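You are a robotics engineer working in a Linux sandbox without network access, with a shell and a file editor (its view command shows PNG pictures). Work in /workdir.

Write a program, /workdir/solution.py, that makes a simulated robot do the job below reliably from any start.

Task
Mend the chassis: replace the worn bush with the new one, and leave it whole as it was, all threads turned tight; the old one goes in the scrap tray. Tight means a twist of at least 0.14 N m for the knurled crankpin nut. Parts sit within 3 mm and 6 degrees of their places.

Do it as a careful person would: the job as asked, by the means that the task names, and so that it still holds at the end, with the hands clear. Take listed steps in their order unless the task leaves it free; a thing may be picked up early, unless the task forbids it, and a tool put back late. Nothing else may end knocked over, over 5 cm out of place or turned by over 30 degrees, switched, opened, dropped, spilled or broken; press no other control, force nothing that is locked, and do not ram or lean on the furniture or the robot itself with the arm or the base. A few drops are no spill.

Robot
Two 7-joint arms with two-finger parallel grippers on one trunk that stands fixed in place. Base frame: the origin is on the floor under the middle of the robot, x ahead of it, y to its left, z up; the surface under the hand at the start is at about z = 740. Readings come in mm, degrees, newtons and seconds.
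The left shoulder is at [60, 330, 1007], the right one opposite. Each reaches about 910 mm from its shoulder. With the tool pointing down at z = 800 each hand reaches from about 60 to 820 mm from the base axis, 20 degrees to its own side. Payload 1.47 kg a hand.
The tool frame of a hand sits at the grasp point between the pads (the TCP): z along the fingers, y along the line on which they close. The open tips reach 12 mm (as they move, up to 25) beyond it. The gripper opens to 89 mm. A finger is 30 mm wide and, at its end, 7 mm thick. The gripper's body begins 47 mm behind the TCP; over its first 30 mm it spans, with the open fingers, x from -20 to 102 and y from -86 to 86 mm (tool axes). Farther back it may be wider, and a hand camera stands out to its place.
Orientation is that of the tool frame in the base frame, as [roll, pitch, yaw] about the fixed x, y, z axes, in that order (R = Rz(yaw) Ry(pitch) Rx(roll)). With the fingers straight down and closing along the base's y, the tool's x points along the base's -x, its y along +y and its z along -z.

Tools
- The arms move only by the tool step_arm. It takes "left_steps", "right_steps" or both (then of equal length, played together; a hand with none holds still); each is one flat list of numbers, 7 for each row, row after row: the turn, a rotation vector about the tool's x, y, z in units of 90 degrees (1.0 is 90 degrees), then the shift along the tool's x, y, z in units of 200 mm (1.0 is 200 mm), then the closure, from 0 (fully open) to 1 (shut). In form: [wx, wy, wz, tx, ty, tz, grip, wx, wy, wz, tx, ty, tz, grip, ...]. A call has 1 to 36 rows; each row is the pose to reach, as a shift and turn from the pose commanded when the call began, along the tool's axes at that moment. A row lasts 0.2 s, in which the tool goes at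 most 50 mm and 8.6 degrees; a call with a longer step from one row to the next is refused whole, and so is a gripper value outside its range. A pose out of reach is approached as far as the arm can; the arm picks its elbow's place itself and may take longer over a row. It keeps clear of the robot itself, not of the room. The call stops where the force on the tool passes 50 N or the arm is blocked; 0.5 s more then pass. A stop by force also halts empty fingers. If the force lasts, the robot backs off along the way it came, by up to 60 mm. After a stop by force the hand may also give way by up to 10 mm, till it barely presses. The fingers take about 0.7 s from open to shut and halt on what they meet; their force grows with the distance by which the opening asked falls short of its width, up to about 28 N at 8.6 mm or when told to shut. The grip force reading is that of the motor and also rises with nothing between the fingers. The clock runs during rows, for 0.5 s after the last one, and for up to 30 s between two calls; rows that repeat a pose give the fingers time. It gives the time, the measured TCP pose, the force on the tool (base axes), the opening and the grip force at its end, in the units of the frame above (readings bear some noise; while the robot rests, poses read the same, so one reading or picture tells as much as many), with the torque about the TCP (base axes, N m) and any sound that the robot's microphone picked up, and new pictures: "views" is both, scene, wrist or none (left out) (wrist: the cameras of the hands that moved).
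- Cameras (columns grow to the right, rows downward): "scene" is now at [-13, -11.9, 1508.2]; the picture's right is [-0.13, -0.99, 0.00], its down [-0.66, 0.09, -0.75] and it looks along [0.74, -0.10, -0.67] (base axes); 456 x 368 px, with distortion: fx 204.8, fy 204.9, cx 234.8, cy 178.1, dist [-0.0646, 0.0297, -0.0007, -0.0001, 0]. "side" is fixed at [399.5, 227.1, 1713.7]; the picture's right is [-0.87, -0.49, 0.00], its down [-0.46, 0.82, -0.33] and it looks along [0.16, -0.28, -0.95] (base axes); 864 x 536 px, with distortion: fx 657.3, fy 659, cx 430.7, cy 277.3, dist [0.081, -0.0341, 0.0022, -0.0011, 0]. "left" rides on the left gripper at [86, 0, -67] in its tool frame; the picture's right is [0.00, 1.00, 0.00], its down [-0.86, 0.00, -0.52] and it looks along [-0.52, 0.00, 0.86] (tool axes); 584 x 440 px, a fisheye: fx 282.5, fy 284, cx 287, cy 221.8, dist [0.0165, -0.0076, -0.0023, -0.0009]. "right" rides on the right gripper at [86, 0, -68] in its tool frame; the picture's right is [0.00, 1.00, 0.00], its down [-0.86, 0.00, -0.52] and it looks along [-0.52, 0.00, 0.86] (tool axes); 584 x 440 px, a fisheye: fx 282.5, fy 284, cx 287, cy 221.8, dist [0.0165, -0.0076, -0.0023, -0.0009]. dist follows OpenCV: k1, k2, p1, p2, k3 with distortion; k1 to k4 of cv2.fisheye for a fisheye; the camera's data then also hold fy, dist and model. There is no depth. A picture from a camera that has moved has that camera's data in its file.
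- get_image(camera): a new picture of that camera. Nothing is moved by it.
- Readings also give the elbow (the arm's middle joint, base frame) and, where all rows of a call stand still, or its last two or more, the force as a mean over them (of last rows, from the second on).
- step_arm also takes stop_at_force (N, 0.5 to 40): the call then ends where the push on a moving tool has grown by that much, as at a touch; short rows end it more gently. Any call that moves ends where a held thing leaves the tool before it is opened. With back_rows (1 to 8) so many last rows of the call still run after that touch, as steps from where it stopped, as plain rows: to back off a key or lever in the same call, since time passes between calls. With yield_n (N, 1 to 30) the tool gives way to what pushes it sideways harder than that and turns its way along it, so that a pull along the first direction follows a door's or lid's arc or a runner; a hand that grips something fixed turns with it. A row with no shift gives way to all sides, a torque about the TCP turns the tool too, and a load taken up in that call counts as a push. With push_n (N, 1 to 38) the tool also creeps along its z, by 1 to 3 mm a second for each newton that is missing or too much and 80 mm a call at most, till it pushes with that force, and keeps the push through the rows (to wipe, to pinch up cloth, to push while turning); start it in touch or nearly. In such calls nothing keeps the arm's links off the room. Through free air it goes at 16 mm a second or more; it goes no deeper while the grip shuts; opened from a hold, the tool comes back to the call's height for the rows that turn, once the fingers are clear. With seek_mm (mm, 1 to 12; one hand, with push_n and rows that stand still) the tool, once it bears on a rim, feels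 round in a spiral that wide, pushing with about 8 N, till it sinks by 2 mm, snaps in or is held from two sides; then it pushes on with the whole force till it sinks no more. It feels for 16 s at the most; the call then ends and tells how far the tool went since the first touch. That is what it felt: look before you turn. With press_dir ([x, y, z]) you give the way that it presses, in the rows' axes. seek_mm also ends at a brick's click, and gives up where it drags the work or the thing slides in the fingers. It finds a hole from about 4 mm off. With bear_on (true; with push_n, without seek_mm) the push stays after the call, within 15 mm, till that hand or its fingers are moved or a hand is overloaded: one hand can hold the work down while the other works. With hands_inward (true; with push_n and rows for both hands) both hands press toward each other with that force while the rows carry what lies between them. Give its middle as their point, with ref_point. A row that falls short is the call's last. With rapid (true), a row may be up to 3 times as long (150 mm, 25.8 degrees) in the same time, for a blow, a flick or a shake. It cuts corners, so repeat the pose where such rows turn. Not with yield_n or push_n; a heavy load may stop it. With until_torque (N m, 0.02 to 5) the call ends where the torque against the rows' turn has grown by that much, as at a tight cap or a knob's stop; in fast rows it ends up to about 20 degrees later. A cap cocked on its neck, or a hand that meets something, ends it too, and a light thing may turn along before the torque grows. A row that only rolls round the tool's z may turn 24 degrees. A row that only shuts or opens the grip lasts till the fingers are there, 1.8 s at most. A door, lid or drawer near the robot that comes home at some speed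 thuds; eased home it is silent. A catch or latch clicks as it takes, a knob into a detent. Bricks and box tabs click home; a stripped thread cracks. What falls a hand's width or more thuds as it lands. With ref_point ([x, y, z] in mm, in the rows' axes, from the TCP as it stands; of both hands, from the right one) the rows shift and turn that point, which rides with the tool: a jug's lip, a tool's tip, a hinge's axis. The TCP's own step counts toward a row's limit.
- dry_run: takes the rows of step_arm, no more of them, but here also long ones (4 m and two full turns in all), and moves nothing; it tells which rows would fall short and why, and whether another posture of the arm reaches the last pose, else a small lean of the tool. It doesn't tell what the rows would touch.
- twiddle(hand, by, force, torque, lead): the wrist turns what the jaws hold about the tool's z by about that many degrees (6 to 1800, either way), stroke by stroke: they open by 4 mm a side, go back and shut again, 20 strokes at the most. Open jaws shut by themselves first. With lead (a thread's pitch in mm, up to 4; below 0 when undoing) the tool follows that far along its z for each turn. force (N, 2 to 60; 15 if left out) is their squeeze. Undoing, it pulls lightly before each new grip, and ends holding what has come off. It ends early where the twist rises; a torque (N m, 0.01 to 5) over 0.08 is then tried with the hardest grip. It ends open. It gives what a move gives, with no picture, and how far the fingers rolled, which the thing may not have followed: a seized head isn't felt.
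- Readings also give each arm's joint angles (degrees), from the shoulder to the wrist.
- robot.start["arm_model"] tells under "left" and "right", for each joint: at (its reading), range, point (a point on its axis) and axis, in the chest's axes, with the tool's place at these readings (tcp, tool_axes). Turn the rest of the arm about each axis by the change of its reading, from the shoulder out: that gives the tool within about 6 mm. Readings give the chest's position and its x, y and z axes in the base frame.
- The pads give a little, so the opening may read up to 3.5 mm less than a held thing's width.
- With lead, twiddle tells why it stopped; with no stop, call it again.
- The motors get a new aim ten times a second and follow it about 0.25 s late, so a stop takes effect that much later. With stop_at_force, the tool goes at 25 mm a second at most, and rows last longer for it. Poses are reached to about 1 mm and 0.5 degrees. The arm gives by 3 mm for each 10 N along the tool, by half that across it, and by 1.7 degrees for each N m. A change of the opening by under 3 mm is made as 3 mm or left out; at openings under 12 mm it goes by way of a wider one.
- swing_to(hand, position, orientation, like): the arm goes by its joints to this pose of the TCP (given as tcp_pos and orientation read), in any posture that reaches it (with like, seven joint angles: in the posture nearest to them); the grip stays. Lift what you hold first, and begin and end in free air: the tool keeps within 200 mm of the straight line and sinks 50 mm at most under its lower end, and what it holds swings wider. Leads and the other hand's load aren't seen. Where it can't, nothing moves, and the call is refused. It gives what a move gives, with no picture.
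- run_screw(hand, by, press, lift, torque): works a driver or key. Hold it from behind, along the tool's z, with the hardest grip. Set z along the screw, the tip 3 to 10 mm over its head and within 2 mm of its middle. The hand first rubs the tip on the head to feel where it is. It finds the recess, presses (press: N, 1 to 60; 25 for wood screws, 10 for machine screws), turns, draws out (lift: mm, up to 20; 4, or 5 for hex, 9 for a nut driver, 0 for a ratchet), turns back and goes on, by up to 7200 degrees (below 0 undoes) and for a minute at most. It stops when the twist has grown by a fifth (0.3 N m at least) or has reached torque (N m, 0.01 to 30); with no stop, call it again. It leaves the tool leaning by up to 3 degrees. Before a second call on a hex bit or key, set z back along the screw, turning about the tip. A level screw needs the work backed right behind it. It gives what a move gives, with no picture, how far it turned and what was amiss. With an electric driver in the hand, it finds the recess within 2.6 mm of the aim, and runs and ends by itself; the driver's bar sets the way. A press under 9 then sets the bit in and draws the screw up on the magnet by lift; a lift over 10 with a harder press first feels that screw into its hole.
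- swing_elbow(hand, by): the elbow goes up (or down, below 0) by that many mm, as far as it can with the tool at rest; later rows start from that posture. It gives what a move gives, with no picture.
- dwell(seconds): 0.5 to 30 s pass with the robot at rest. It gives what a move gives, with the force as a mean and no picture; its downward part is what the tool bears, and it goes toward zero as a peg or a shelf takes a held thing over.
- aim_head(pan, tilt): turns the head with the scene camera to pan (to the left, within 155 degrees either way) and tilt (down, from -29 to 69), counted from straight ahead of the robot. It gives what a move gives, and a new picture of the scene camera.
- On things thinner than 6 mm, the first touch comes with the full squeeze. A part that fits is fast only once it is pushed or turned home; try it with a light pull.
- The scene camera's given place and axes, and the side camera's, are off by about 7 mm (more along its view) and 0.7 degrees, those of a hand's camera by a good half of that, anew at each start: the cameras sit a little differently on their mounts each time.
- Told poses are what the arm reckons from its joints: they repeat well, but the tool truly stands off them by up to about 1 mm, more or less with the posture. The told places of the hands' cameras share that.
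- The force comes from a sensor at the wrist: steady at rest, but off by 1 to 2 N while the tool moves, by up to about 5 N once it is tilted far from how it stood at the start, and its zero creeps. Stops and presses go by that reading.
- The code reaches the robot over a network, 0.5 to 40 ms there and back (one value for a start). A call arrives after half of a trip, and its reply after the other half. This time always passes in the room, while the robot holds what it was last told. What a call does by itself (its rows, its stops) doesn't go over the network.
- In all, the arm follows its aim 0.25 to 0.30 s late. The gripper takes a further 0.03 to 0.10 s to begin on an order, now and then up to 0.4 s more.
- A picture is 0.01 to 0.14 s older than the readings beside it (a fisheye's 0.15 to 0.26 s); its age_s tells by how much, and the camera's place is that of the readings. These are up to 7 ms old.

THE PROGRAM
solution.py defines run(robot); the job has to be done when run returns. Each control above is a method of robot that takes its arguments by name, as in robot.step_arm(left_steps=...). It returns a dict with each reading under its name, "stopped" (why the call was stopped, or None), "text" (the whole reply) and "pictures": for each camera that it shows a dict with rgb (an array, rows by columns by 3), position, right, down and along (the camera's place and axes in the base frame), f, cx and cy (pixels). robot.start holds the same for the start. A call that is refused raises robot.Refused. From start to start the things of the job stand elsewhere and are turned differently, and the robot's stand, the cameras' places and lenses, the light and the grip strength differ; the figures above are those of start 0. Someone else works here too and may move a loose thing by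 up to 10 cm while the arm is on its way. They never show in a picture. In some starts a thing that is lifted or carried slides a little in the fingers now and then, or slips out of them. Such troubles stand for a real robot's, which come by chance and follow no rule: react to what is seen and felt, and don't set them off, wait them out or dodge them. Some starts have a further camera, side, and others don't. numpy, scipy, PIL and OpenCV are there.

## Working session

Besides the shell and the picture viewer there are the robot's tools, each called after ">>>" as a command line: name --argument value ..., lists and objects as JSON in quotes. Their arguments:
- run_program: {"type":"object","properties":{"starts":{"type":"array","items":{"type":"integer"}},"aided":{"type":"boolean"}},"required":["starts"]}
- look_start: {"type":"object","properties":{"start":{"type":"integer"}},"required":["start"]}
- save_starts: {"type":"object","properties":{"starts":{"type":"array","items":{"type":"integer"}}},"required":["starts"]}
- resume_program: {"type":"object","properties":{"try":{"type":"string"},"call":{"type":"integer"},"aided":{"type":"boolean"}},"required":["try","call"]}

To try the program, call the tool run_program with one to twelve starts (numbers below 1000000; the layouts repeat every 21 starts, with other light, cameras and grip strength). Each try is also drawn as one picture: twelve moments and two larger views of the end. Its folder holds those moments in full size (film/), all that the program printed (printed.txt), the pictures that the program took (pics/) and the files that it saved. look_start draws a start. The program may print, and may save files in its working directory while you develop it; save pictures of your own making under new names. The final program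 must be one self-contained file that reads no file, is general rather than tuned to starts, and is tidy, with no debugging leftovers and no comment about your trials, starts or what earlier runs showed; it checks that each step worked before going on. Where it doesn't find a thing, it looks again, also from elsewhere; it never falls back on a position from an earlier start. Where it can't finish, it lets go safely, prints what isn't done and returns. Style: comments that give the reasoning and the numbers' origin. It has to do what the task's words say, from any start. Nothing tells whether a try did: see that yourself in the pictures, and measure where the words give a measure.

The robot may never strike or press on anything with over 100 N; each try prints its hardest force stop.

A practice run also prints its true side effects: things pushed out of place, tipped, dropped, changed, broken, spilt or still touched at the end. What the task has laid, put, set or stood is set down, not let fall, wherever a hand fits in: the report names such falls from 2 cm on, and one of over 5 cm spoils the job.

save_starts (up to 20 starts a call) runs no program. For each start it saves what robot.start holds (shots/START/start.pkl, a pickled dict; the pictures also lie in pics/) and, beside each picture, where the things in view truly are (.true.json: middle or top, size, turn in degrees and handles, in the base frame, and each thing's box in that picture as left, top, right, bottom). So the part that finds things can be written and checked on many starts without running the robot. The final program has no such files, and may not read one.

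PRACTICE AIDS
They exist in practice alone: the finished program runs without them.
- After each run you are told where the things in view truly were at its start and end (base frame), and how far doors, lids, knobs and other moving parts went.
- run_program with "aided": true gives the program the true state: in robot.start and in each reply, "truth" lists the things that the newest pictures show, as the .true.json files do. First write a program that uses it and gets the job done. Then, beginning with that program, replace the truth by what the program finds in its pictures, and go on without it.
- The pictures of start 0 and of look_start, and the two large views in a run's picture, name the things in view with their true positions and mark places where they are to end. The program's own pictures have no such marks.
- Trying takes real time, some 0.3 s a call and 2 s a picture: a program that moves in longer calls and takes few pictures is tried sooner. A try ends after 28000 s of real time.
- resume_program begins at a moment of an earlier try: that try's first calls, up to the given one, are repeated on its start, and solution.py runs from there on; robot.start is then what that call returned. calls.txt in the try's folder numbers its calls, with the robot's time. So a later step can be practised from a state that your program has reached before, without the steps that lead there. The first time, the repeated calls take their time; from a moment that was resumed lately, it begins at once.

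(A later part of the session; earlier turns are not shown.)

```bash
cd /workdir; cat src/a_head.py src/b_view.py src/c_things.py
```

```text
"""Mend the chassis: swap the worn crankpin bush for the new one.

The work follows the leaflet, first backwards and then forwards: both nuts off,
rod off, worn bush off and into the scrap tray, new bush on, rod on, both nuts
on and tight.  Lengths are in mm, angles in degrees, all in the base frame.

The fits catch a part that is at most 1.5 mm off, and the hand cameras are
mounted some 4 mm off, so each hand first calibrates its camera on the chassis.
Every loose part is looked for afresh just before it is taken, and is measured
in the fingers just before it is fitted, since it may have been moved or have
slid.
"""
import itertools
import math
from collections import namedtuple

import cv2
import numpy as np
from scipy.optimize import least_squares
from scipy.spatial.transform import Rotation

# The kit's sizes, measured in close views and by touch.  Heights count from the
# table's top, which the task gives.
TABLE = 740.0
WHEEL_TOP = TABLE + 53.0        # the wheels' faces
HUB_TOP = TABLE + 61.4
SEAT = TABLE + 61.0             # the crank boss, on which a bush rests
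ROD_SEAT = TABLE + 65.0         # a bush's flange, on which the rod rests
SHOULDER = TABLE + 76.5         # the crankpin's end, against which a nut tightens
THREAD_TOP = TABLE + 84.0       # here an undone nut rests; the stud is plain above
STUD_TOP = TABLE + 88.5         # flush with a tight nut's top
TRAY_FLOOR = TABLE + 4.0
WHEELBASE = 200.0               # also the distance between the rod's eyes
THROW = 36.0                    # from a wheel's hub to its crankpin
GREEN_RADIUS = 65.4             # the painted centre of a wheel
PITCH = 1.25                    # an M8 thread
FAR = 999.0                     # the gap to a thing that is not in the way at all

# With the TCP at this height a held part clears the studs by 15 mm.
CARRY = STUD_TOP + 46.5
# Tipped by 17 degrees in the fingers, the rod has one end this much lower.
SAG = 35.0
# The task asks for 0.14 N m, and the torque reading scatters by about 0.02.
TIGHT, TIGHT_ENOUGH = 0.22, 0.17
# An outline scores about 0.5 on its part, and under 0.1 on the bare table.
SHOWN = 0.2
# The fingers open this much wider than a part, as a look from above may be 7 mm off.
SLACK = 14.0


class Trouble(Exception):
    """A step did not work; the message says what was seen or felt."""


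def wrap(angle):
    """The same direction, between -180 and 180."""
    return (angle + 180.0) % 360.0 - 180.0


def heading(vector):
    return math.degrees(math.atan2(vector[1], vector[0]))


def unit(angle):
    return np.array([math.cos(math.radians(angle)), math.sin(math.radians(angle))])


def at(xy, z):
    """The point at height z over xy."""
    return np.array([xy[0], xy[1], z], float)


def turned(angle):
    """The matrix of a turn about the vertical."""
    return Rotation.from_euler("z", angle, degrees=True).as_matrix()


def length(vectors):
    return np.linalg.norm(vectors, axis=-1)


def ramp(values, zero, one):
    """A soft threshold: 0 up to the value zero, and 1 from the value one on."""
    return np.clip((values - zero) / (one - zero), 0.0, 1.0)


def grid(centre, half, step, z):
    """Points on a level plane, indexed [x, y]."""
    xs, ys = (c + np.arange(-round(h / step), round(h / step) + 1) * step
              for c, h in zip(centre, np.broadcast_to(half, 2)))
    return np.stack(np.broadcast_arrays(xs[:, None], ys[None, :], float(z)), -1)


def tip_reach(opening):
    """How far the fingertips reach beyond the TCP: the task's 12 to 25, gauged by touch."""
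    return float(np.interp(opening, [26, 34, 44, 60, 88.7], [25.0, 24.5, 23.7, 21.0, 12.0]))


# ---------------------------------------------------------------- pictures

class View:
    """A picture with its camera's geometry.

    mount is the camera's offset from its told pose (shift and rotation vector,
    camera axes).  hand is the TCP's position, axes and opening for a hand
    camera, so that what the gripper hides can be left out.
    """

    def __init__(self, picture, mount=np.zeros(6), hand=None):
        self.picture, self.hand = picture, hand
        self.remount(mount)
        rgb = cv2.GaussianBlur(picture["rgb"].astype(np.float32), (0, 0), 0.7)
        # Colours are taken relative to the bare table, which fills most of the
        # space before the robot; this removes the colour cast and the exposure.
        bare = grid((430.0, 50.0), (180.0, 400.0), 12.0, TABLE).reshape(-1, 3)
        seen = self.sample(rgb, self.project(bare))[self.shows(bare)]
        if len(seen) < 30:
            seen = rgb.reshape(-1, 3)
        self.colour = rgb / np.maximum(np.median(seen, axis=0), 20.0).astype(np.float32)
        self.slopes = {}

    def remount(self, mount):
        """Set the camera's true place and axes from the told ones."""
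        told = np.array([self.picture[name] for name in ("right", "down", "along")], float)
        self.eye = np.array(self.picture["position"], float) + mount[:3] @ told
        self.axes = Rotation.from_rotvec(mount[3:], degrees=True).as_matrix().T @ told

    def project(self, points):
        """Pixels (column, row) of points, by OpenCV's two lens models."""
        lens = self.picture
        x, y, z = np.moveaxis((points - self.eye) @ self.axes.T, -1, 0)
        k = lens.get("dist", np.zeros(5))
        if lens.get("model") == "fisheye":
            r = np.hypot(x, y) + 1e-9
            t = np.arctan2(r, z)
            scale = t * np.polyval([k[3], k[2], k[1], k[0], 1.0], t * t) / r
            u, v = x * scale, y * scale
        else:
            x, y = x / np.maximum(z, 1.0), y / np.maximum(z, 1.0)
            r2 = np.minimum(x * x + y * y, 4.0)
            scale = np.polyval([k[4], k[1], k[0], 1.0], r2)
            u = x * scale + 2 * k[2] * x * y + k[3] * (r2 + 2 * x * x)
            v = y * scale + 2 * k[3] * x * y + k[2] * (r2 + 2 * y * y)
        return np.stack([lens["cx"] + lens["f"] * u,
                         lens["cy"] + lens.get("fy", lens["f"]) * v], -1)

    @staticmethod
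    def sample(image, pixels):
        """The image's values at an array of pixels, interpolated."""
        table = np.clip(pixels, -9, 9999).astype(np.float32)
        table = table.reshape(-1, pixels.shape[-2], 2)
        values = cv2.remap(image, table, None, cv2.INTER_LINEAR)
        return values.reshape(pixels.shape[:-1] + image.shape[2:])

    def shows(self, points):
        """Which points lie in the picture, and not behind the camera's own gripper."""
        rows, columns = self.picture["rgb"].shape[:2]
        u, v = np.moveaxis(self.project(points), -1, 0)
        rays = points - self.eye
        # The fisheyes' image circle ends about 60 degrees off their axis.
        inside = ((u > 2) & (u < columns - 3) & (v > 2) & (v < rows - 3)
                  & (rays @ self.axes[2] > 0.52 * length(rays)))
        if self.hand is None:
            return inside
        # The fingers stand in a slab 16 mm to each side of the tool's y-z plane.
        # A ray gets through beyond the tips, between the pads below the palm, or
        # outside the fingers, which thicken into their links.
        tcp, axes, opening = self.hand
        eye, rays = (self.eye - tcp) @ axes, rays @ axes
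        run = np.maximum(-rays[..., 0], 1e-6)
        enters, leaves = (eye[0] - 16.0) / run, np.minimum((eye[0] + 16.0) / run, 1.0)
        depth = eye[2] + enters * rays[..., 2]
        behind = tip_reach(opening) - depth
        between = (np.abs(eye[1] + leaves * rays[..., 1]) < opening / 2) & (depth > -36.0)
        thickness = np.interp(behind, [0, 30, 40, 60], [10, 14, 26, 80])
        outside = np.abs(eye[1] + enters * rays[..., 1]) > opening / 2 + thickness
        return inside & ((enters > 1) | (behind < -1.0) | between | (outside & (behind < 60.0)))

    def slope(self, channel):
        """Column and row derivatives, side by side, of what shows an edge best."""
        if channel not in self.slopes:
            r, g, b = np.moveaxis(self.colour, -1, 0)
            # Steel and table are often equally bright, so hue counts threefold.
            layers = {"green": [3 * (g - r)], "light": [g],
                      "any": [np.sqrt(g + 0.02) * 1.6, 3 * (b - g) / np.sqrt(g + 0.3)]}[channel]
            self.slopes[channel] = np.dstack(
                [cv2.Sobel(layer, cv2.CV_32F, dx, 1 - dx, scale=1 / 8)
                 for dx in (1, 0) for layer in layers])
        return self.slopes[channel]

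    def tint(self, colour, points):
        """How much each point looks like the named material, from 0 to 1."""
        r, g, b = np.moveaxis(self.sample(self.colour, self.project(points)), -1, 0)
        # Shadows leave these two ratios within 0.01 of the table's zero.  Blue
        # is about 0.07 on steel and -0.16 on brass; red is about 0.39 on the
        # tray and -0.26 on the wheels.
        red, blue = (r - g) / (r + g + 0.02), (b - g) / (b + g + 0.02)
        unpainted = ramp(np.abs(red), 0.2, 0.12)
        return self.shows(points) * {
            "steel": ramp(blue, 0.02, 0.045) * unpainted,
            "brass": ramp(blue, -0.04, -0.09) * unpainted,
            "dark": ramp(g, 0.5, 0.33) * unpainted,
            "red": ramp(red, 0.12, 0.25),
            "green": ramp(red, -0.07, -0.15)}[colour]


# ---------------------------------------------------------------- outlines
# An outline is an array of rows (point, tangent) in a part's own frame, whose
# origin is the middle of the part's underside.  Tangents run anticlockwise.

def ring(radius, z, towards=0.0, arc=360.0, x=0.0, spacing=2.0):
    """A level circle about (x, 0, z), or the arc of it that faces a given way."""
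    count = max(16, int(math.radians(arc) * radius / spacing))
    a = np.radians(towards + arc * ((np.arange(count) + 0.5) / count - 0.5))
    return np.stack([x + radius * np.cos(a), radius * np.sin(a), z + 0 * a,
                     -np.sin(a), np.cos(a), 0 * a], -1)


def nut_outline(near):
    """near is the direction of the camera: only that side's lower edge shows."""
    return np.vstack([ring(12.7, 11.8, near + 180, 200), ring(12.5, 12.0, near, 140, spacing=4),
                      ring(13.0, 0.5, near, 160), ring(4.2, 12.0, spacing=1.0)])


def nut_on_rim_outline(near):
    """Its axis is its own x; the near face shows whole, the far one its upper edge."""
    x = math.copysign(5.8, unit(near)[0])
    faces = np.vstack([ring(12.7, x), ring(4.2, x), ring(12.7, -x, 90.0, 180.0)])
    return faces[:, [2, 0, 1, 5, 3, 4]] + [0.0, 0.0, 13.0, 0.0, 0.0, 0.0]


def bush_outline(near):
    """The flange, which lies below, then the barrel's top and its bore."""
    return np.vstack([ring(21.8, 3.8, near + 180, 200), ring(22.0, 0.3, near, 160),
                      ring(9.8, 13.8, near + 180, 180), ring(7.6, 13.8, spacing=1.5)])


def bush_over_outline(near):
    """Upside down, the flange hides the barrel."""
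    return np.vstack([ring(21.8, 13.8, near + 180, 200), ring(22.0, 10.3, near, 160),
                      ring(7.6, 13.8, spacing=1.5)])


def rod_outline(_near):
    """The upper edges of the shank and of both eyes."""
    x = np.arange(-70.0, 71.0, 7.0)
    sides = [np.stack(np.broadcast_arrays(x, y, 9.8, 1.0, 0.0, 0.0), -1) for y in (-7.9, 7.9)]
    ends = [part for x, outward in ((-100.0, 180.0), (100.0, 0.0))
            for part in (ring(17.9, 9.8, outward, 250, x, 3.0), ring(10.8, 10.0, x=x))]
    return np.vstack(sides + ends)


def edge_scores(view, outline, origins, axes, channel):
    """How well the picture bears out the outline (0 to 1) at each of many poses.

    The first pose tells which points are hidden, and how the edges run.
    """
    points = origins[:, None, :] + outline[:, :3] @ np.swapaxes(axes, 1, 2)
    keep = view.shows(points[0])
    if keep.sum() < 12:
        return np.zeros(len(origins))
    points = points[:, keep]
    pixels = view.project(points)
    along = view.project(points[0] + 0.1 * outline[keep, 3:] @ axes[0].T) - pixels[0]
    tu, tv = (along / (length(along)[:, None] + 1e-9)).T[..., None]
    if channel == "groove":
        # A dark line: brighter a pixel and a half to either side.
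        light, aside = view.colour[..., 1].copy(), 1.6 * np.hstack([tv, -tu])
        sides = np.minimum(view.sample(light, pixels + aside), view.sample(light, pixels - aside))
        strength = (sides - view.sample(light, pixels)) / (sides + 0.2) / 2
    else:
        du, dv = np.split(view.sample(view.slope(channel.strip("-")), pixels), 2, axis=-1)
        inward = du * tv - dv * tu
        if channel == "any":
            # Edges that run across the outline belong to something else.
            strength = length(inward) - 0.7 * length(du * tu + dv * tv)
        else:
            strength = inward[..., 0] * (-1 if channel[0] == "-" else 1)
    # Saturating keeps one glint from outweighing a whole faint edge.
    strength = np.maximum(strength, 0)
    return (strength / (strength + 0.12)).mean(axis=1)


def search(score, guess, spans, steps, rounds=3):
    """The best parameters and their score, on a grid that is refined in rounds."""
    best, spans, steps = (np.array(a, float) for a in (guess, spans, steps))
    for _ in range(rounds):
        ranges = [np.arange(-round(s / d), round(s / d) + 1) * d for s, d in zip(spans, steps)]
        trials = best + np.array(list(itertools.product(*ranges)))
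        # Batches bound the memory.  Each is led by the best guess so far.
        scores = np.concatenate([score(np.vstack([best, batch]))[1:]
                                 for batch in np.array_split(trials, len(trials) // 1500 + 1)])
        best = trials[np.argmax(scores)]
        spans, steps = np.minimum(spans, steps), steps / 3
    return best, float(scores.max())


def fit_level(view, outline, origin, turn, spans, channel="any"):
    """Fit an outline that lies level; returns (origin, turn, score).

    spans bound the shifts along its own three axes, and its turn.
    """
    def place(changes):
        return origin + changes[..., :3] @ turned(turn).T

    def score(changes):
        return edge_scores(view, outline, place(changes), turned(turn + changes[:, 3:]), channel)
    # An edge is two or three pixels wide: about 1 mm in a close view.
    change, best = search(score, np.zeros(4), spans, np.maximum(np.divide(spans, 10.0), 0.7))
    return place(change), turn + change[3], best


def adjust(views, mount, hub, inward):
    """Fit a camera's mount and a wheel's place to its views; returns (mount, hub, pin).

    inward is the heading from this wheel to the other.  The marks are each
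    wheel's green disc, its bare hub, and the dark groove around its stud.
    The unknowns are the mount (6), hub (2), inward, and the crank (2).
    """
    shapes = 2 * [(ring(GREEN_RADIUS, 0.0, spacing=4.0), "green"), (ring(11.1, 0.0), "-green"),
                  (ring(3.85, 0.0, spacing=0.7), "groove")]

    def marks(guess):
        hubs = guess[6:8], guess[6:8] + WHEELBASE * unit(guess[8])
        return [mark for xy in hubs
                for mark in (at(xy, WHEEL_TOP), at(xy, HUB_TOP), at(xy + guess[9:], STUD_TOP))]

    def scores(view, index, centres):
        outline, channel = shapes[index]
        level = np.tile(np.eye(3), (len(centres), 1, 1))
        return edge_scores(view, outline, centres, level, channel)

    def misses(guess, sightings):
        for view in views:
            view.remount(guess[:6])
        centres = marks(guess)
        return np.array([view.project(centres[index]) - pixel for view, index, pixel in sightings])

    def refine(guess, span, used):
        sightings = []
        for view, index in itertools.product(views, used):
            # A disc's height is left free, as the camera's own may still be off.
            spans = (span, span, span if index % 3 == 0 else 0.0)
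            centre, best = search(lambda centres: scores(view, index, centres), marks(guess)[index],
                                  spans, (span / 7, span / 7, span / 4))
            if best > 0.25 and view.shows(centre):
                sightings.append((view, index, view.project(centre)))
        if len(sightings) < len(views):
            raise Trouble("the wheels do not show in the close views")

        def errors(trial):
            # Weak ties hold the mount near its told pose, and all else near the guess.
            ties = [trial[:3] / 20, trial[3:6] / 2, (trial - guess)[6:] / 50]
            return np.concatenate([misses(trial, sightings).ravel(), *ties])
        fit = least_squares(errors, guess, loss="soft_l1", f_scale=0.5).x
        # The told poses' error of up to 1 mm alone makes 2.5 pixels in a close view.
        agree = length(misses(fit, sightings)) < 2.5
        return fit, sum(good and index == 2 for good, (_, index, _) in zip(agree, sightings))

    # The large marks come first; then the groove is sought all round the hub.
    guess = np.concatenate([mount, hub, [inward, 0.0, 0.0]])
    for view in views:
        view.remount(mount)
    for span, used in ((18.0, (0, 3)), (5.0, (0, 1, 3, 4))):
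        guess, _ = refine(guess, span, used)
    cranks = np.array([(THROW + more) * unit(angle)
                       for angle in range(-180, 180) for more in (-1.5, -0.7, 0.0, 0.7, 1.5)])
    centres = np.column_stack([guess[6:8] + cranks, np.full(len(cranks), STUD_TOP)])
    guess[9:] = cranks[np.argmax(sum(scores(view, 2, centres) for view in views))]
    for span in (3.0, 1.5):
        guess, grooves = refine(guess, span, range(6))
    if grooves < 4:
        raise Trouble("the views of the crankpin do not agree")
    return guess[:6], guess[6:8], guess[6:8] + guess[9:]


# ---------------------------------------------------------------- things

class Thing:
    """Something that stands at xy, turned by turn, with its underside at z.

    Its shape is a list of upright boxes with rounded corners, each given as
    (x, half length, half width, rounding, height) in the thing's own frame.
    """

    def __init__(self, name, colour, boxes, xy=None):
        self.name, self.colour = name, colour
        self.xy, self.turn, self.z = xy, 0.0, TABLE
        self.shape(boxes)

    def shape(self, boxes):
        self.boxes = np.array(boxes, float)
        self.height = self.boxes[:, 4].max()
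        reaches = np.abs(self.boxes[:, 0]) + length(self.boxes[:, 1:3]) + self.boxes[:, 3]
        self.radius = reaches.max()
        self.round = not self.boxes[:, :3].any()

    def own_gap(self, points):
        """Level distance of points (own frame) from the boxes as high as they are."""
        gaps = []
        for x, half_length, half_width, rounding, height in self.boxes:
            beyond = np.abs(points[..., :2] - [x, 0.0]) - [half_length, half_width]
            gap = length(np.maximum(beyond, 0)) + np.minimum(beyond.max(axis=-1), 0) - rounding
            gaps.append(np.where(points[..., 2] <= height, gap, FAR))
        return np.min(gaps, axis=0)

    def gap(self, points):
        """The same for points in the base frame; below 0 inside the thing."""
        return self.own_gap((points - at(self.xy, self.z)) @ turned(self.turn))

    def hides(self, view, points):
        """Which of these points lie within the thing or behind it."""
        rays = view.eye - points
        rises = [np.maximum(z - points[..., 2:], 0) / rays[..., 2:]
                 for z in self.z + np.linspace(0.0, self.height - 1, int(self.height / 8) + 2)]
        return np.min([self.gap(points + rise * rays) for rise in rises], axis=0) < 4.0

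    def match(self, points, tint):
        """The best (share, xy, turn) of the thing's plan in a grid of tints.

        share is the part of the plan that has the tint, less that of a band
        around it.  Of two like things the one nearer the last known place wins.
        """
        step = points[1, 0, 0] - points[0, 0, 0]
        plan = grid((0.0, 0.0), self.radius + 12.0, step, 0.0)
        distance = 0.0 if self.xy is None else length(points[..., :2] - self.xy)
        found = []
        for turn in [0.0] if self.round else self.turn + np.arange(-90.0, 90.0, 4.0):
            gap = self.own_gap(plan @ turned(turn))
            inside, band = gap < 0, (gap > 4) & (gap < 12)
            shares = cv2.filter2D(tint, -1, inside / inside.sum() - band / band.sum(),
                                  borderType=cv2.BORDER_CONSTANT)
            cell = np.unravel_index(np.argmax(shares - distance / 1500.0), shares.shape)
            found.append((float(shares[cell]), points[cell][:2], turn))
        return max(found, key=lambda each: each[0])


WHEELS = [(x, 0, 0, GREEN_RADIUS, 53) for x in (-100, 100)]
# Wheels with their flanges, the frame, and the blocks that it lies on.
CHASSIS = [(-100, 0, 0, 80, 55), (100, 0, 0, 80, 55), (0, 200, 42, 0, 37), (0, 187, 64, 0, 22)]
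HUB = [(0, 0, 0, 12, HUB_TOP - TABLE)]
CRANKPIN = [(0, 0, 0, 8, STUD_TOP - TABLE)]
TRAY = [(0, 65, 50, 0, 28)]

# A way in which a part can lie.  width is what the fingers close on.  grasp is
# the TCP's height over its underside: shut fingertips reach 25 mm, and stay 2 mm
# over the table or flange.  flips are the turns that right it, each with the
# hand's tilt and the height of the part's middle, before and after.
Lie = namedtuple("Lie", "boxes outline width grasp flips")
NUT = Lie([(0, 0, 0, 13, 12)], nut_outline, 26.0, 27.0, [])
BUSH = Lie([(0, 0, 0, 22, 4), (0, 0, 0, 10, 14)], bush_outline, 20.0, 31.0, [])
ROD = Lie([(0, 100, 8, 0, 10), (-100, 0, 0, 18, 10), (100, 0, 0, 18, 10)],
          rod_outline, 16.0, 27.0, [])
# A part topples by itself once its middle has passed over its edge: a nut after
# 65 degrees from its face or 25 from its rim, an upturned bush after 99.  The
# camera's side of the hand can be lowered by 33 degrees before it nears the table.
NUT_ON_RIM = Lie([(0, 0, 0, 13, 26)], nut_on_rim_outline, 26.0, 30.0, [((25, -30), (13, 12))])
NUT_OVER = NUT._replace(flips=[((10, -70), (6, 13.8)), *NUT_ON_RIM.flips])
BUSH_OVER = Lie([(0, 0, 0, 22, 14)], bush_over_outline, 44.0, 27.0, [((33, -72), (12, 22))])


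class Part(Thing):
    """A thing that the hands move.

    home and seat are its place and height on the chassis.  lies are the ways in
    which it can be seen to lie, the upright one first.
    """

    def __init__(self, name, colour, seat, *lies):
        super().__init__(name, colour, lies[0].boxes)
        self.seat, self.lies, self.lie = seat, lies, lies[0]
        self.home, self.home_turn, self.arm = None, 0.0, None
        # unsure: its place or lie is in doubt.  missed: the fingers failed to take it.
        self.on_pin = self.unsure = self.missed = False

    def lay(self, lie):
        self.lie = lie
        self.shape(lie.boxes)

    def settle(self, z=None):
        """Note that the part is on its pin: on its seat, or at this height."""
        self.xy, self.turn, self.z, self.on_pin = self.home, self.home_turn, z or self.seat, True

    def lose(self):
        """Note that the part has fallen, so that its place and lie are unsure."""
        self.z, self.on_pin, self.unsure = TABLE, False, True
        self.lay(self.lies[0])

    def fit(self, view, spans, rise=0.0, lie=None, turn=None):
        """(origin, turn, score) of the part's outline near its supposed place."""
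        turn = self.turn if turn is None else turn
        outline = (lie or self.lie).outline(heading(view.eye[:2] - self.xy) - turn)
        return fit_level(view, outline, at(self.xy, self.z + rise), turn, spans)

    def measure(self, view):
        """Correct xy and turn by the outline; returns its score."""
        origin, self.turn, score = self.fit(view, (8, 8, 0, 0 if self.round else 4))
        self.xy = origin[:2]
        return score

    def tell_lie(self, views):
        """Take the lie whose outline the pictures bear out best; returns its score."""
        ways = [(lie, turn) for lie in self.lies
                for turn in (range(0, 180, 10) if lie is NUT_ON_RIM else [self.turn])]
        spans = (14, 14, 0, 0 if self.round else 6)
        scores = [np.mean([self.fit(view, spans, 0.0, *way)[2] for view in views]) for way in ways]
        lie, self.turn = ways[np.argmax(scores)]
        self.lay(lie)
        return max(scores)
```

```bash
cd /workdir; cat src/d_arm.py
```

```text
# ---------------------------------------------------------------- arms

def tool_axes(yaw, tilt=0.0):
    return Rotation.from_euler("xyz", [180.0, tilt, yaw + 180.0], degrees=True)


def gripper_points(opening):
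    """Points (x, y, height over the TCP) on the gripper's underside at yaw 0.

    The body's size is the task's; the fingers flare from their tips up to it.
    The last points lie on the camera's line of sight to the fingertips.
    """
    fingers = [(x, side * (opening / 2 + flare), z) for x in (-17, 0, 17) for side in (-1, 1)
               for flare, z in ((0, -25), (9, -25), (20, 12), (35, 28))]
    body = grid((-41.0, 0.0), (61.0, 86.0), 12.2, 44.0).reshape(-1, 3)
    return np.vstack([fingers, body, np.linspace((-25, 0, -22), (-86, 0, 67), 8)])


class Arm:
    """An arm that works with its fingers down.

    Yaw is 0 with the camera toward the robot, and grows anticlockwise as seen
    from above.  It is not wrapped, since the last joint has end stops.  Tilt
    lowers the camera's side.
    """

    FULL_OPENING = 88.7
    CAMERA = np.array([86.0, 0.0, -67.5])       # in the tool frame, from the task

    def __init__(self, robot, name):
        self.robot, self.name, self.reply = robot, name, robot.start
        self.side = 1 if name == "left" else -1
        self.shoulder = np.array([60.0, 330.0 * self.side])
        self.closure, self.mount, self.resting = 0.0, np.zeros(6), False
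        # The part in the fingers, the TCP's height over its underside, its turn
        # relative to the hand, and how much lower it may hang if it has tipped.
        self.load, self.grasp, self.skew, self.sag = None, 0.0, 0.0, 0.0

    def read(self, what):
        return np.array(self.reply[f"{self.name}_{what}"], float)

    @property
    def tcp(self):
        return self.read("tcp_pos")

    @property
    def axes(self):
        return Rotation.from_euler("xyz", self.read("orientation"), degrees=True).as_matrix()

    @property
    def opening(self):
        return float(self.read("width"))

    @property
    def yaw(self):
        # The last joint tells the whole turns, the orientation the exact angle.
        rough = self.yaw_at(self.tcp, self.read("joint angles")[6] + 180.0)
        return rough + wrap(self.read("orientation")[2] - 180.0 - rough)

    def yaw_at(self, xy, wind=35.0):
        """The yaw at xy with the last joint wound this far from its lower stop.

        The elbow's place shifts that by up to 30 degrees, so 35 to 305 is safe.
        """
        return heading(np.subtract(xy[:2], self.shoulder)) + self.side * wind

    def yaws_along(self, xy, turn):
        """The yaws at xy that close the fingers across this heading, least wound first."""
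        wind = 35.0 + self.side * (turn - self.yaw_at(xy)) % 180.0
        return [self.yaw_at(xy, each) for each in (wind, wind + 180.0) if each <= 305.0]

    def spare_reach(self, xy, z=CARRY):
        """How much farther out than xy the hand could go at height z."""
        # By the arm's model the wrist is at most 648 mm from the shoulder, and
        # 247 over and 76 behind the TCP; 20 mm keep the elbow from locking.
        return 56.0 + math.sqrt(648.0 ** 2 - (z - 760.0) ** 2) - length(xy - self.shoulder)

    def toward(self, xy, z):
        """The nearest place to xy that the hand reaches at height z."""
        return at(xy + min(self.spare_reach(xy, z), 0.0) * unit(heading(xy - self.shoulder)), z)

    def hold(self, part):
        """Note that the part now moves with the hand; the pads turn it square to themselves."""
        self.load, self.grasp = part, self.tcp[2] - part.z
        self.skew = 180.0 * round((part.turn - self.yaw) / 180.0)

    def order(self, control, **arguments):
        """Call one of the robot's controls; returns why it stopped, if it did."""
        try:
            self.reply = control(**arguments)
        except self.robot.Refused as refusal:
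            raise Trouble(f"a move was refused: {refusal}") from None
        self.resting, part = False, self.load
        if part:
            part.xy, part.z = self.tcp[:2], self.tcp[2] - self.grasp
            part.turn = self.yaw + self.skew
            # The pads give by 3.5 mm at the most.
            if self.opening < part.lie.width - 6.0:
                self.load = None
                part.lose()
                raise Trouble(f"the {part.name} slipped from the fingers")
        return self.reply["stopped"]

    def play(self, rows, views="none", **options):
        """Run rows of (turn, shift, closure)."""
        steps = [float(value) for turn, shift, closure in rows
                 for value in (*np.divide(turn, 90.0), *np.divide(shift, 200.0), closure)]
        self.closure = rows[-1][2]
        options[self.name + "_steps"] = steps
        return self.order(self.robot.step_arm, views=views, **options)

    def still(self, rows=1, **options):
        return self.play([(np.zeros(3), np.zeros(3), self.closure)] * rows, **options)

    def go(self, place, yaw=None, tilt=0.0, point=np.zeros(3)):
        """Move the TCP, or a point that rides with it (tool axes), through free air.

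        Rows count from the commanded pose; reckoning them from the measured one
        takes out the arm's standing error.
        """
        yaw = self.yaw if yaw is None else yaw
        # A plain roll may be three times as fast as one on the way.
        if abs(yaw - self.yaw) > 70.0:
            self.roll(yaw - self.yaw + self.yaw_at(self.tcp) - self.yaw_at(place))
        begin = np.array([*(self.tcp + self.axes @ point), self.yaw, self.read("orientation")[1]])
        change = np.array([*place, yaw, tilt]) - begin
        # A row may go 50 mm and 8.6 degrees; the rest is left for the point's own swing.
        count = max(1, math.ceil(length(change[:3]) / 40.0), math.ceil(length(change[3:]) / 7.5))
        rows = []
        for pose in begin + np.outer(np.arange(1, count + 1) / count, change):
            axes = tool_axes(*pose[3:]).as_matrix()
            rows.append((Rotation.from_matrix(self.axes.T @ axes).as_rotvec(degrees=True),
                         self.axes.T @ (pose[:3] - axes @ point - self.tcp), self.closure))
        stopped = self.play(rows)
        if stopped or length(self.tcp + self.axes @ point - place) > 8.0:
            why = stopped or "out of reach"
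            raise Trouble(f"the {self.name} hand fell short of {place.round()}: {why}")

    def rise(self):
        if self.tcp[2] < CARRY + self.sag - 5.0:
            self.go(at(self.tcp, CARRY + self.sag))

    def roll_rows(self, turn, rise, closure):
        """Rows that screw the hand anticlockwise and up; a roll may turn 24 degrees a row."""
        count = max(1, math.ceil(abs(turn) / 23.0))
        return [((0, 0, -wrap(turn * share)), (0, 0, -rise * share), closure)
                for share in np.arange(1, count + 1) / count]

    def roll(self, turn, rise=0.0, hold=0, **options):
        """Turn about the fingers' axis, and stay there for hold more rows."""
        rows = self.roll_rows(turn, rise, self.closure)
        return self.play(rows + rows[-1:] * hold, **options)

    def roll_range(self):
        """The yaws between which the wrist can roll here, 15 short of its stops."""
        middle = self.yaw - self.side * self.read("joint angles")[6]
        return middle - 160.0, middle + 160.0

    def open(self, opening=FULL_OPENING):
        self.load, self.sag = None, 0.0
        self.closure = max(1.0 - opening / self.FULL_OPENING, 0.0)
        self.still()

    def shut(self):
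        self.closure = 1.0
        self.still()

    def shut_on(self, part):
        """Shut the fingers, and check by their opening that they have the part."""
        self.shut()
        if abs(self.opening - part.lie.width) > 2.0:
            raise Trouble(f"the fingers closed to {self.opening:.0f} mm on the {part.name}")

    def regrip(self, turn, opening):
        """Let go, roll by turn, and shut again once the wrist has come to rest."""
        closure = 1.0 - opening / self.FULL_OPENING
        rows = self.roll_rows(turn, 0.0, closure)
        self.play([(np.zeros(3), np.zeros(3), closure), *rows, rows[-1], (*rows[-1][:2], 1.0)])

    def feel_to(self, z, force=5.0, step=2.0):
        """Go straight up or down to z; True if something stops the hand first.

        A jolt can trip the stop as well, so only two stops at one height count.
        """
        stopped_at = math.inf
        for _ in range(5):
            shift = self.axes.T @ [0.0, 0.0, z - self.tcp[2]]
            count = min(36, math.ceil(length(shift) / step) + 1)
            if not self.play([(np.zeros(3), shift * share, self.closure)
                              for share in np.arange(1, count + 1) / count], stop_at_force=force):
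                return False
            if abs(self.tcp[2] - stopped_at) < 1.0:
                break
            stopped_at = self.tcp[2]
        return True

    def look(self):
        """A view from the hand at rest; its picture is up to 0.26 s old."""
        self.still(views="wrist")
        # The camera is placed by the TCP's reading, by which the hand is steered.
        eye = self.tcp + self.axes @ self.CAMERA
        picture = dict(self.reply["pictures"][self.name], position=eye)
        return View(picture, self.mount, (self.tcp, self.axes, self.opening))

    def gauge(self):
        """Measure how far the load has slid up or down; returns its level offset from the TCP.

        From the camera a shift toward it looks much like a slide.  Only the rod's
        two eyes tell them apart, and round parts were centred when taken.
        """
        view, part = self.look(), self.load
        origin, _, score = part.fit(view, (0 if part.round else 3, 0, 8, 0), rise=-2.0)
        if score < SHOWN:
            self.sag = SAG
            raise Trouble(f"the {part.name} hangs askew in the fingers")
        part.z, self.grasp = origin[2], self.tcp[2] - origin[2]
        return origin[:2] - self.tcp[:2]

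    def retire(self):
        """Go to the arm's own side, out of the other's way, with the elbow up.

        Rows may wind the shoulder up and swing the elbow out toward the wall.  A
        swing by the joints undoes that; it starts high, as it may sink by 50 mm.
        """
        if self.resting:
            return
        self.rise()
        if self.tcp[2] < 950.0:
            self.go(self.toward(self.tcp[:2], 960.0))
        rest = [570.0, 360.0 * self.side, 1020.0]
        # By the arm's model these joints reach it with the arm in an upright plane.
        stopped = self.order(self.robot.swing_to, hand=self.name, position=rest,
                             orientation=[180.0, 0.0, wrap(self.yaw_at(rest) + 180.0)],
                             like=[0.0, 6.0, 0.0, 100.0, 0.0, 73.0, -145.0])
        if stopped:
            raise Trouble(f"the {self.name} hand fell short of its rest: {stopped}")
        self.resting = True
```

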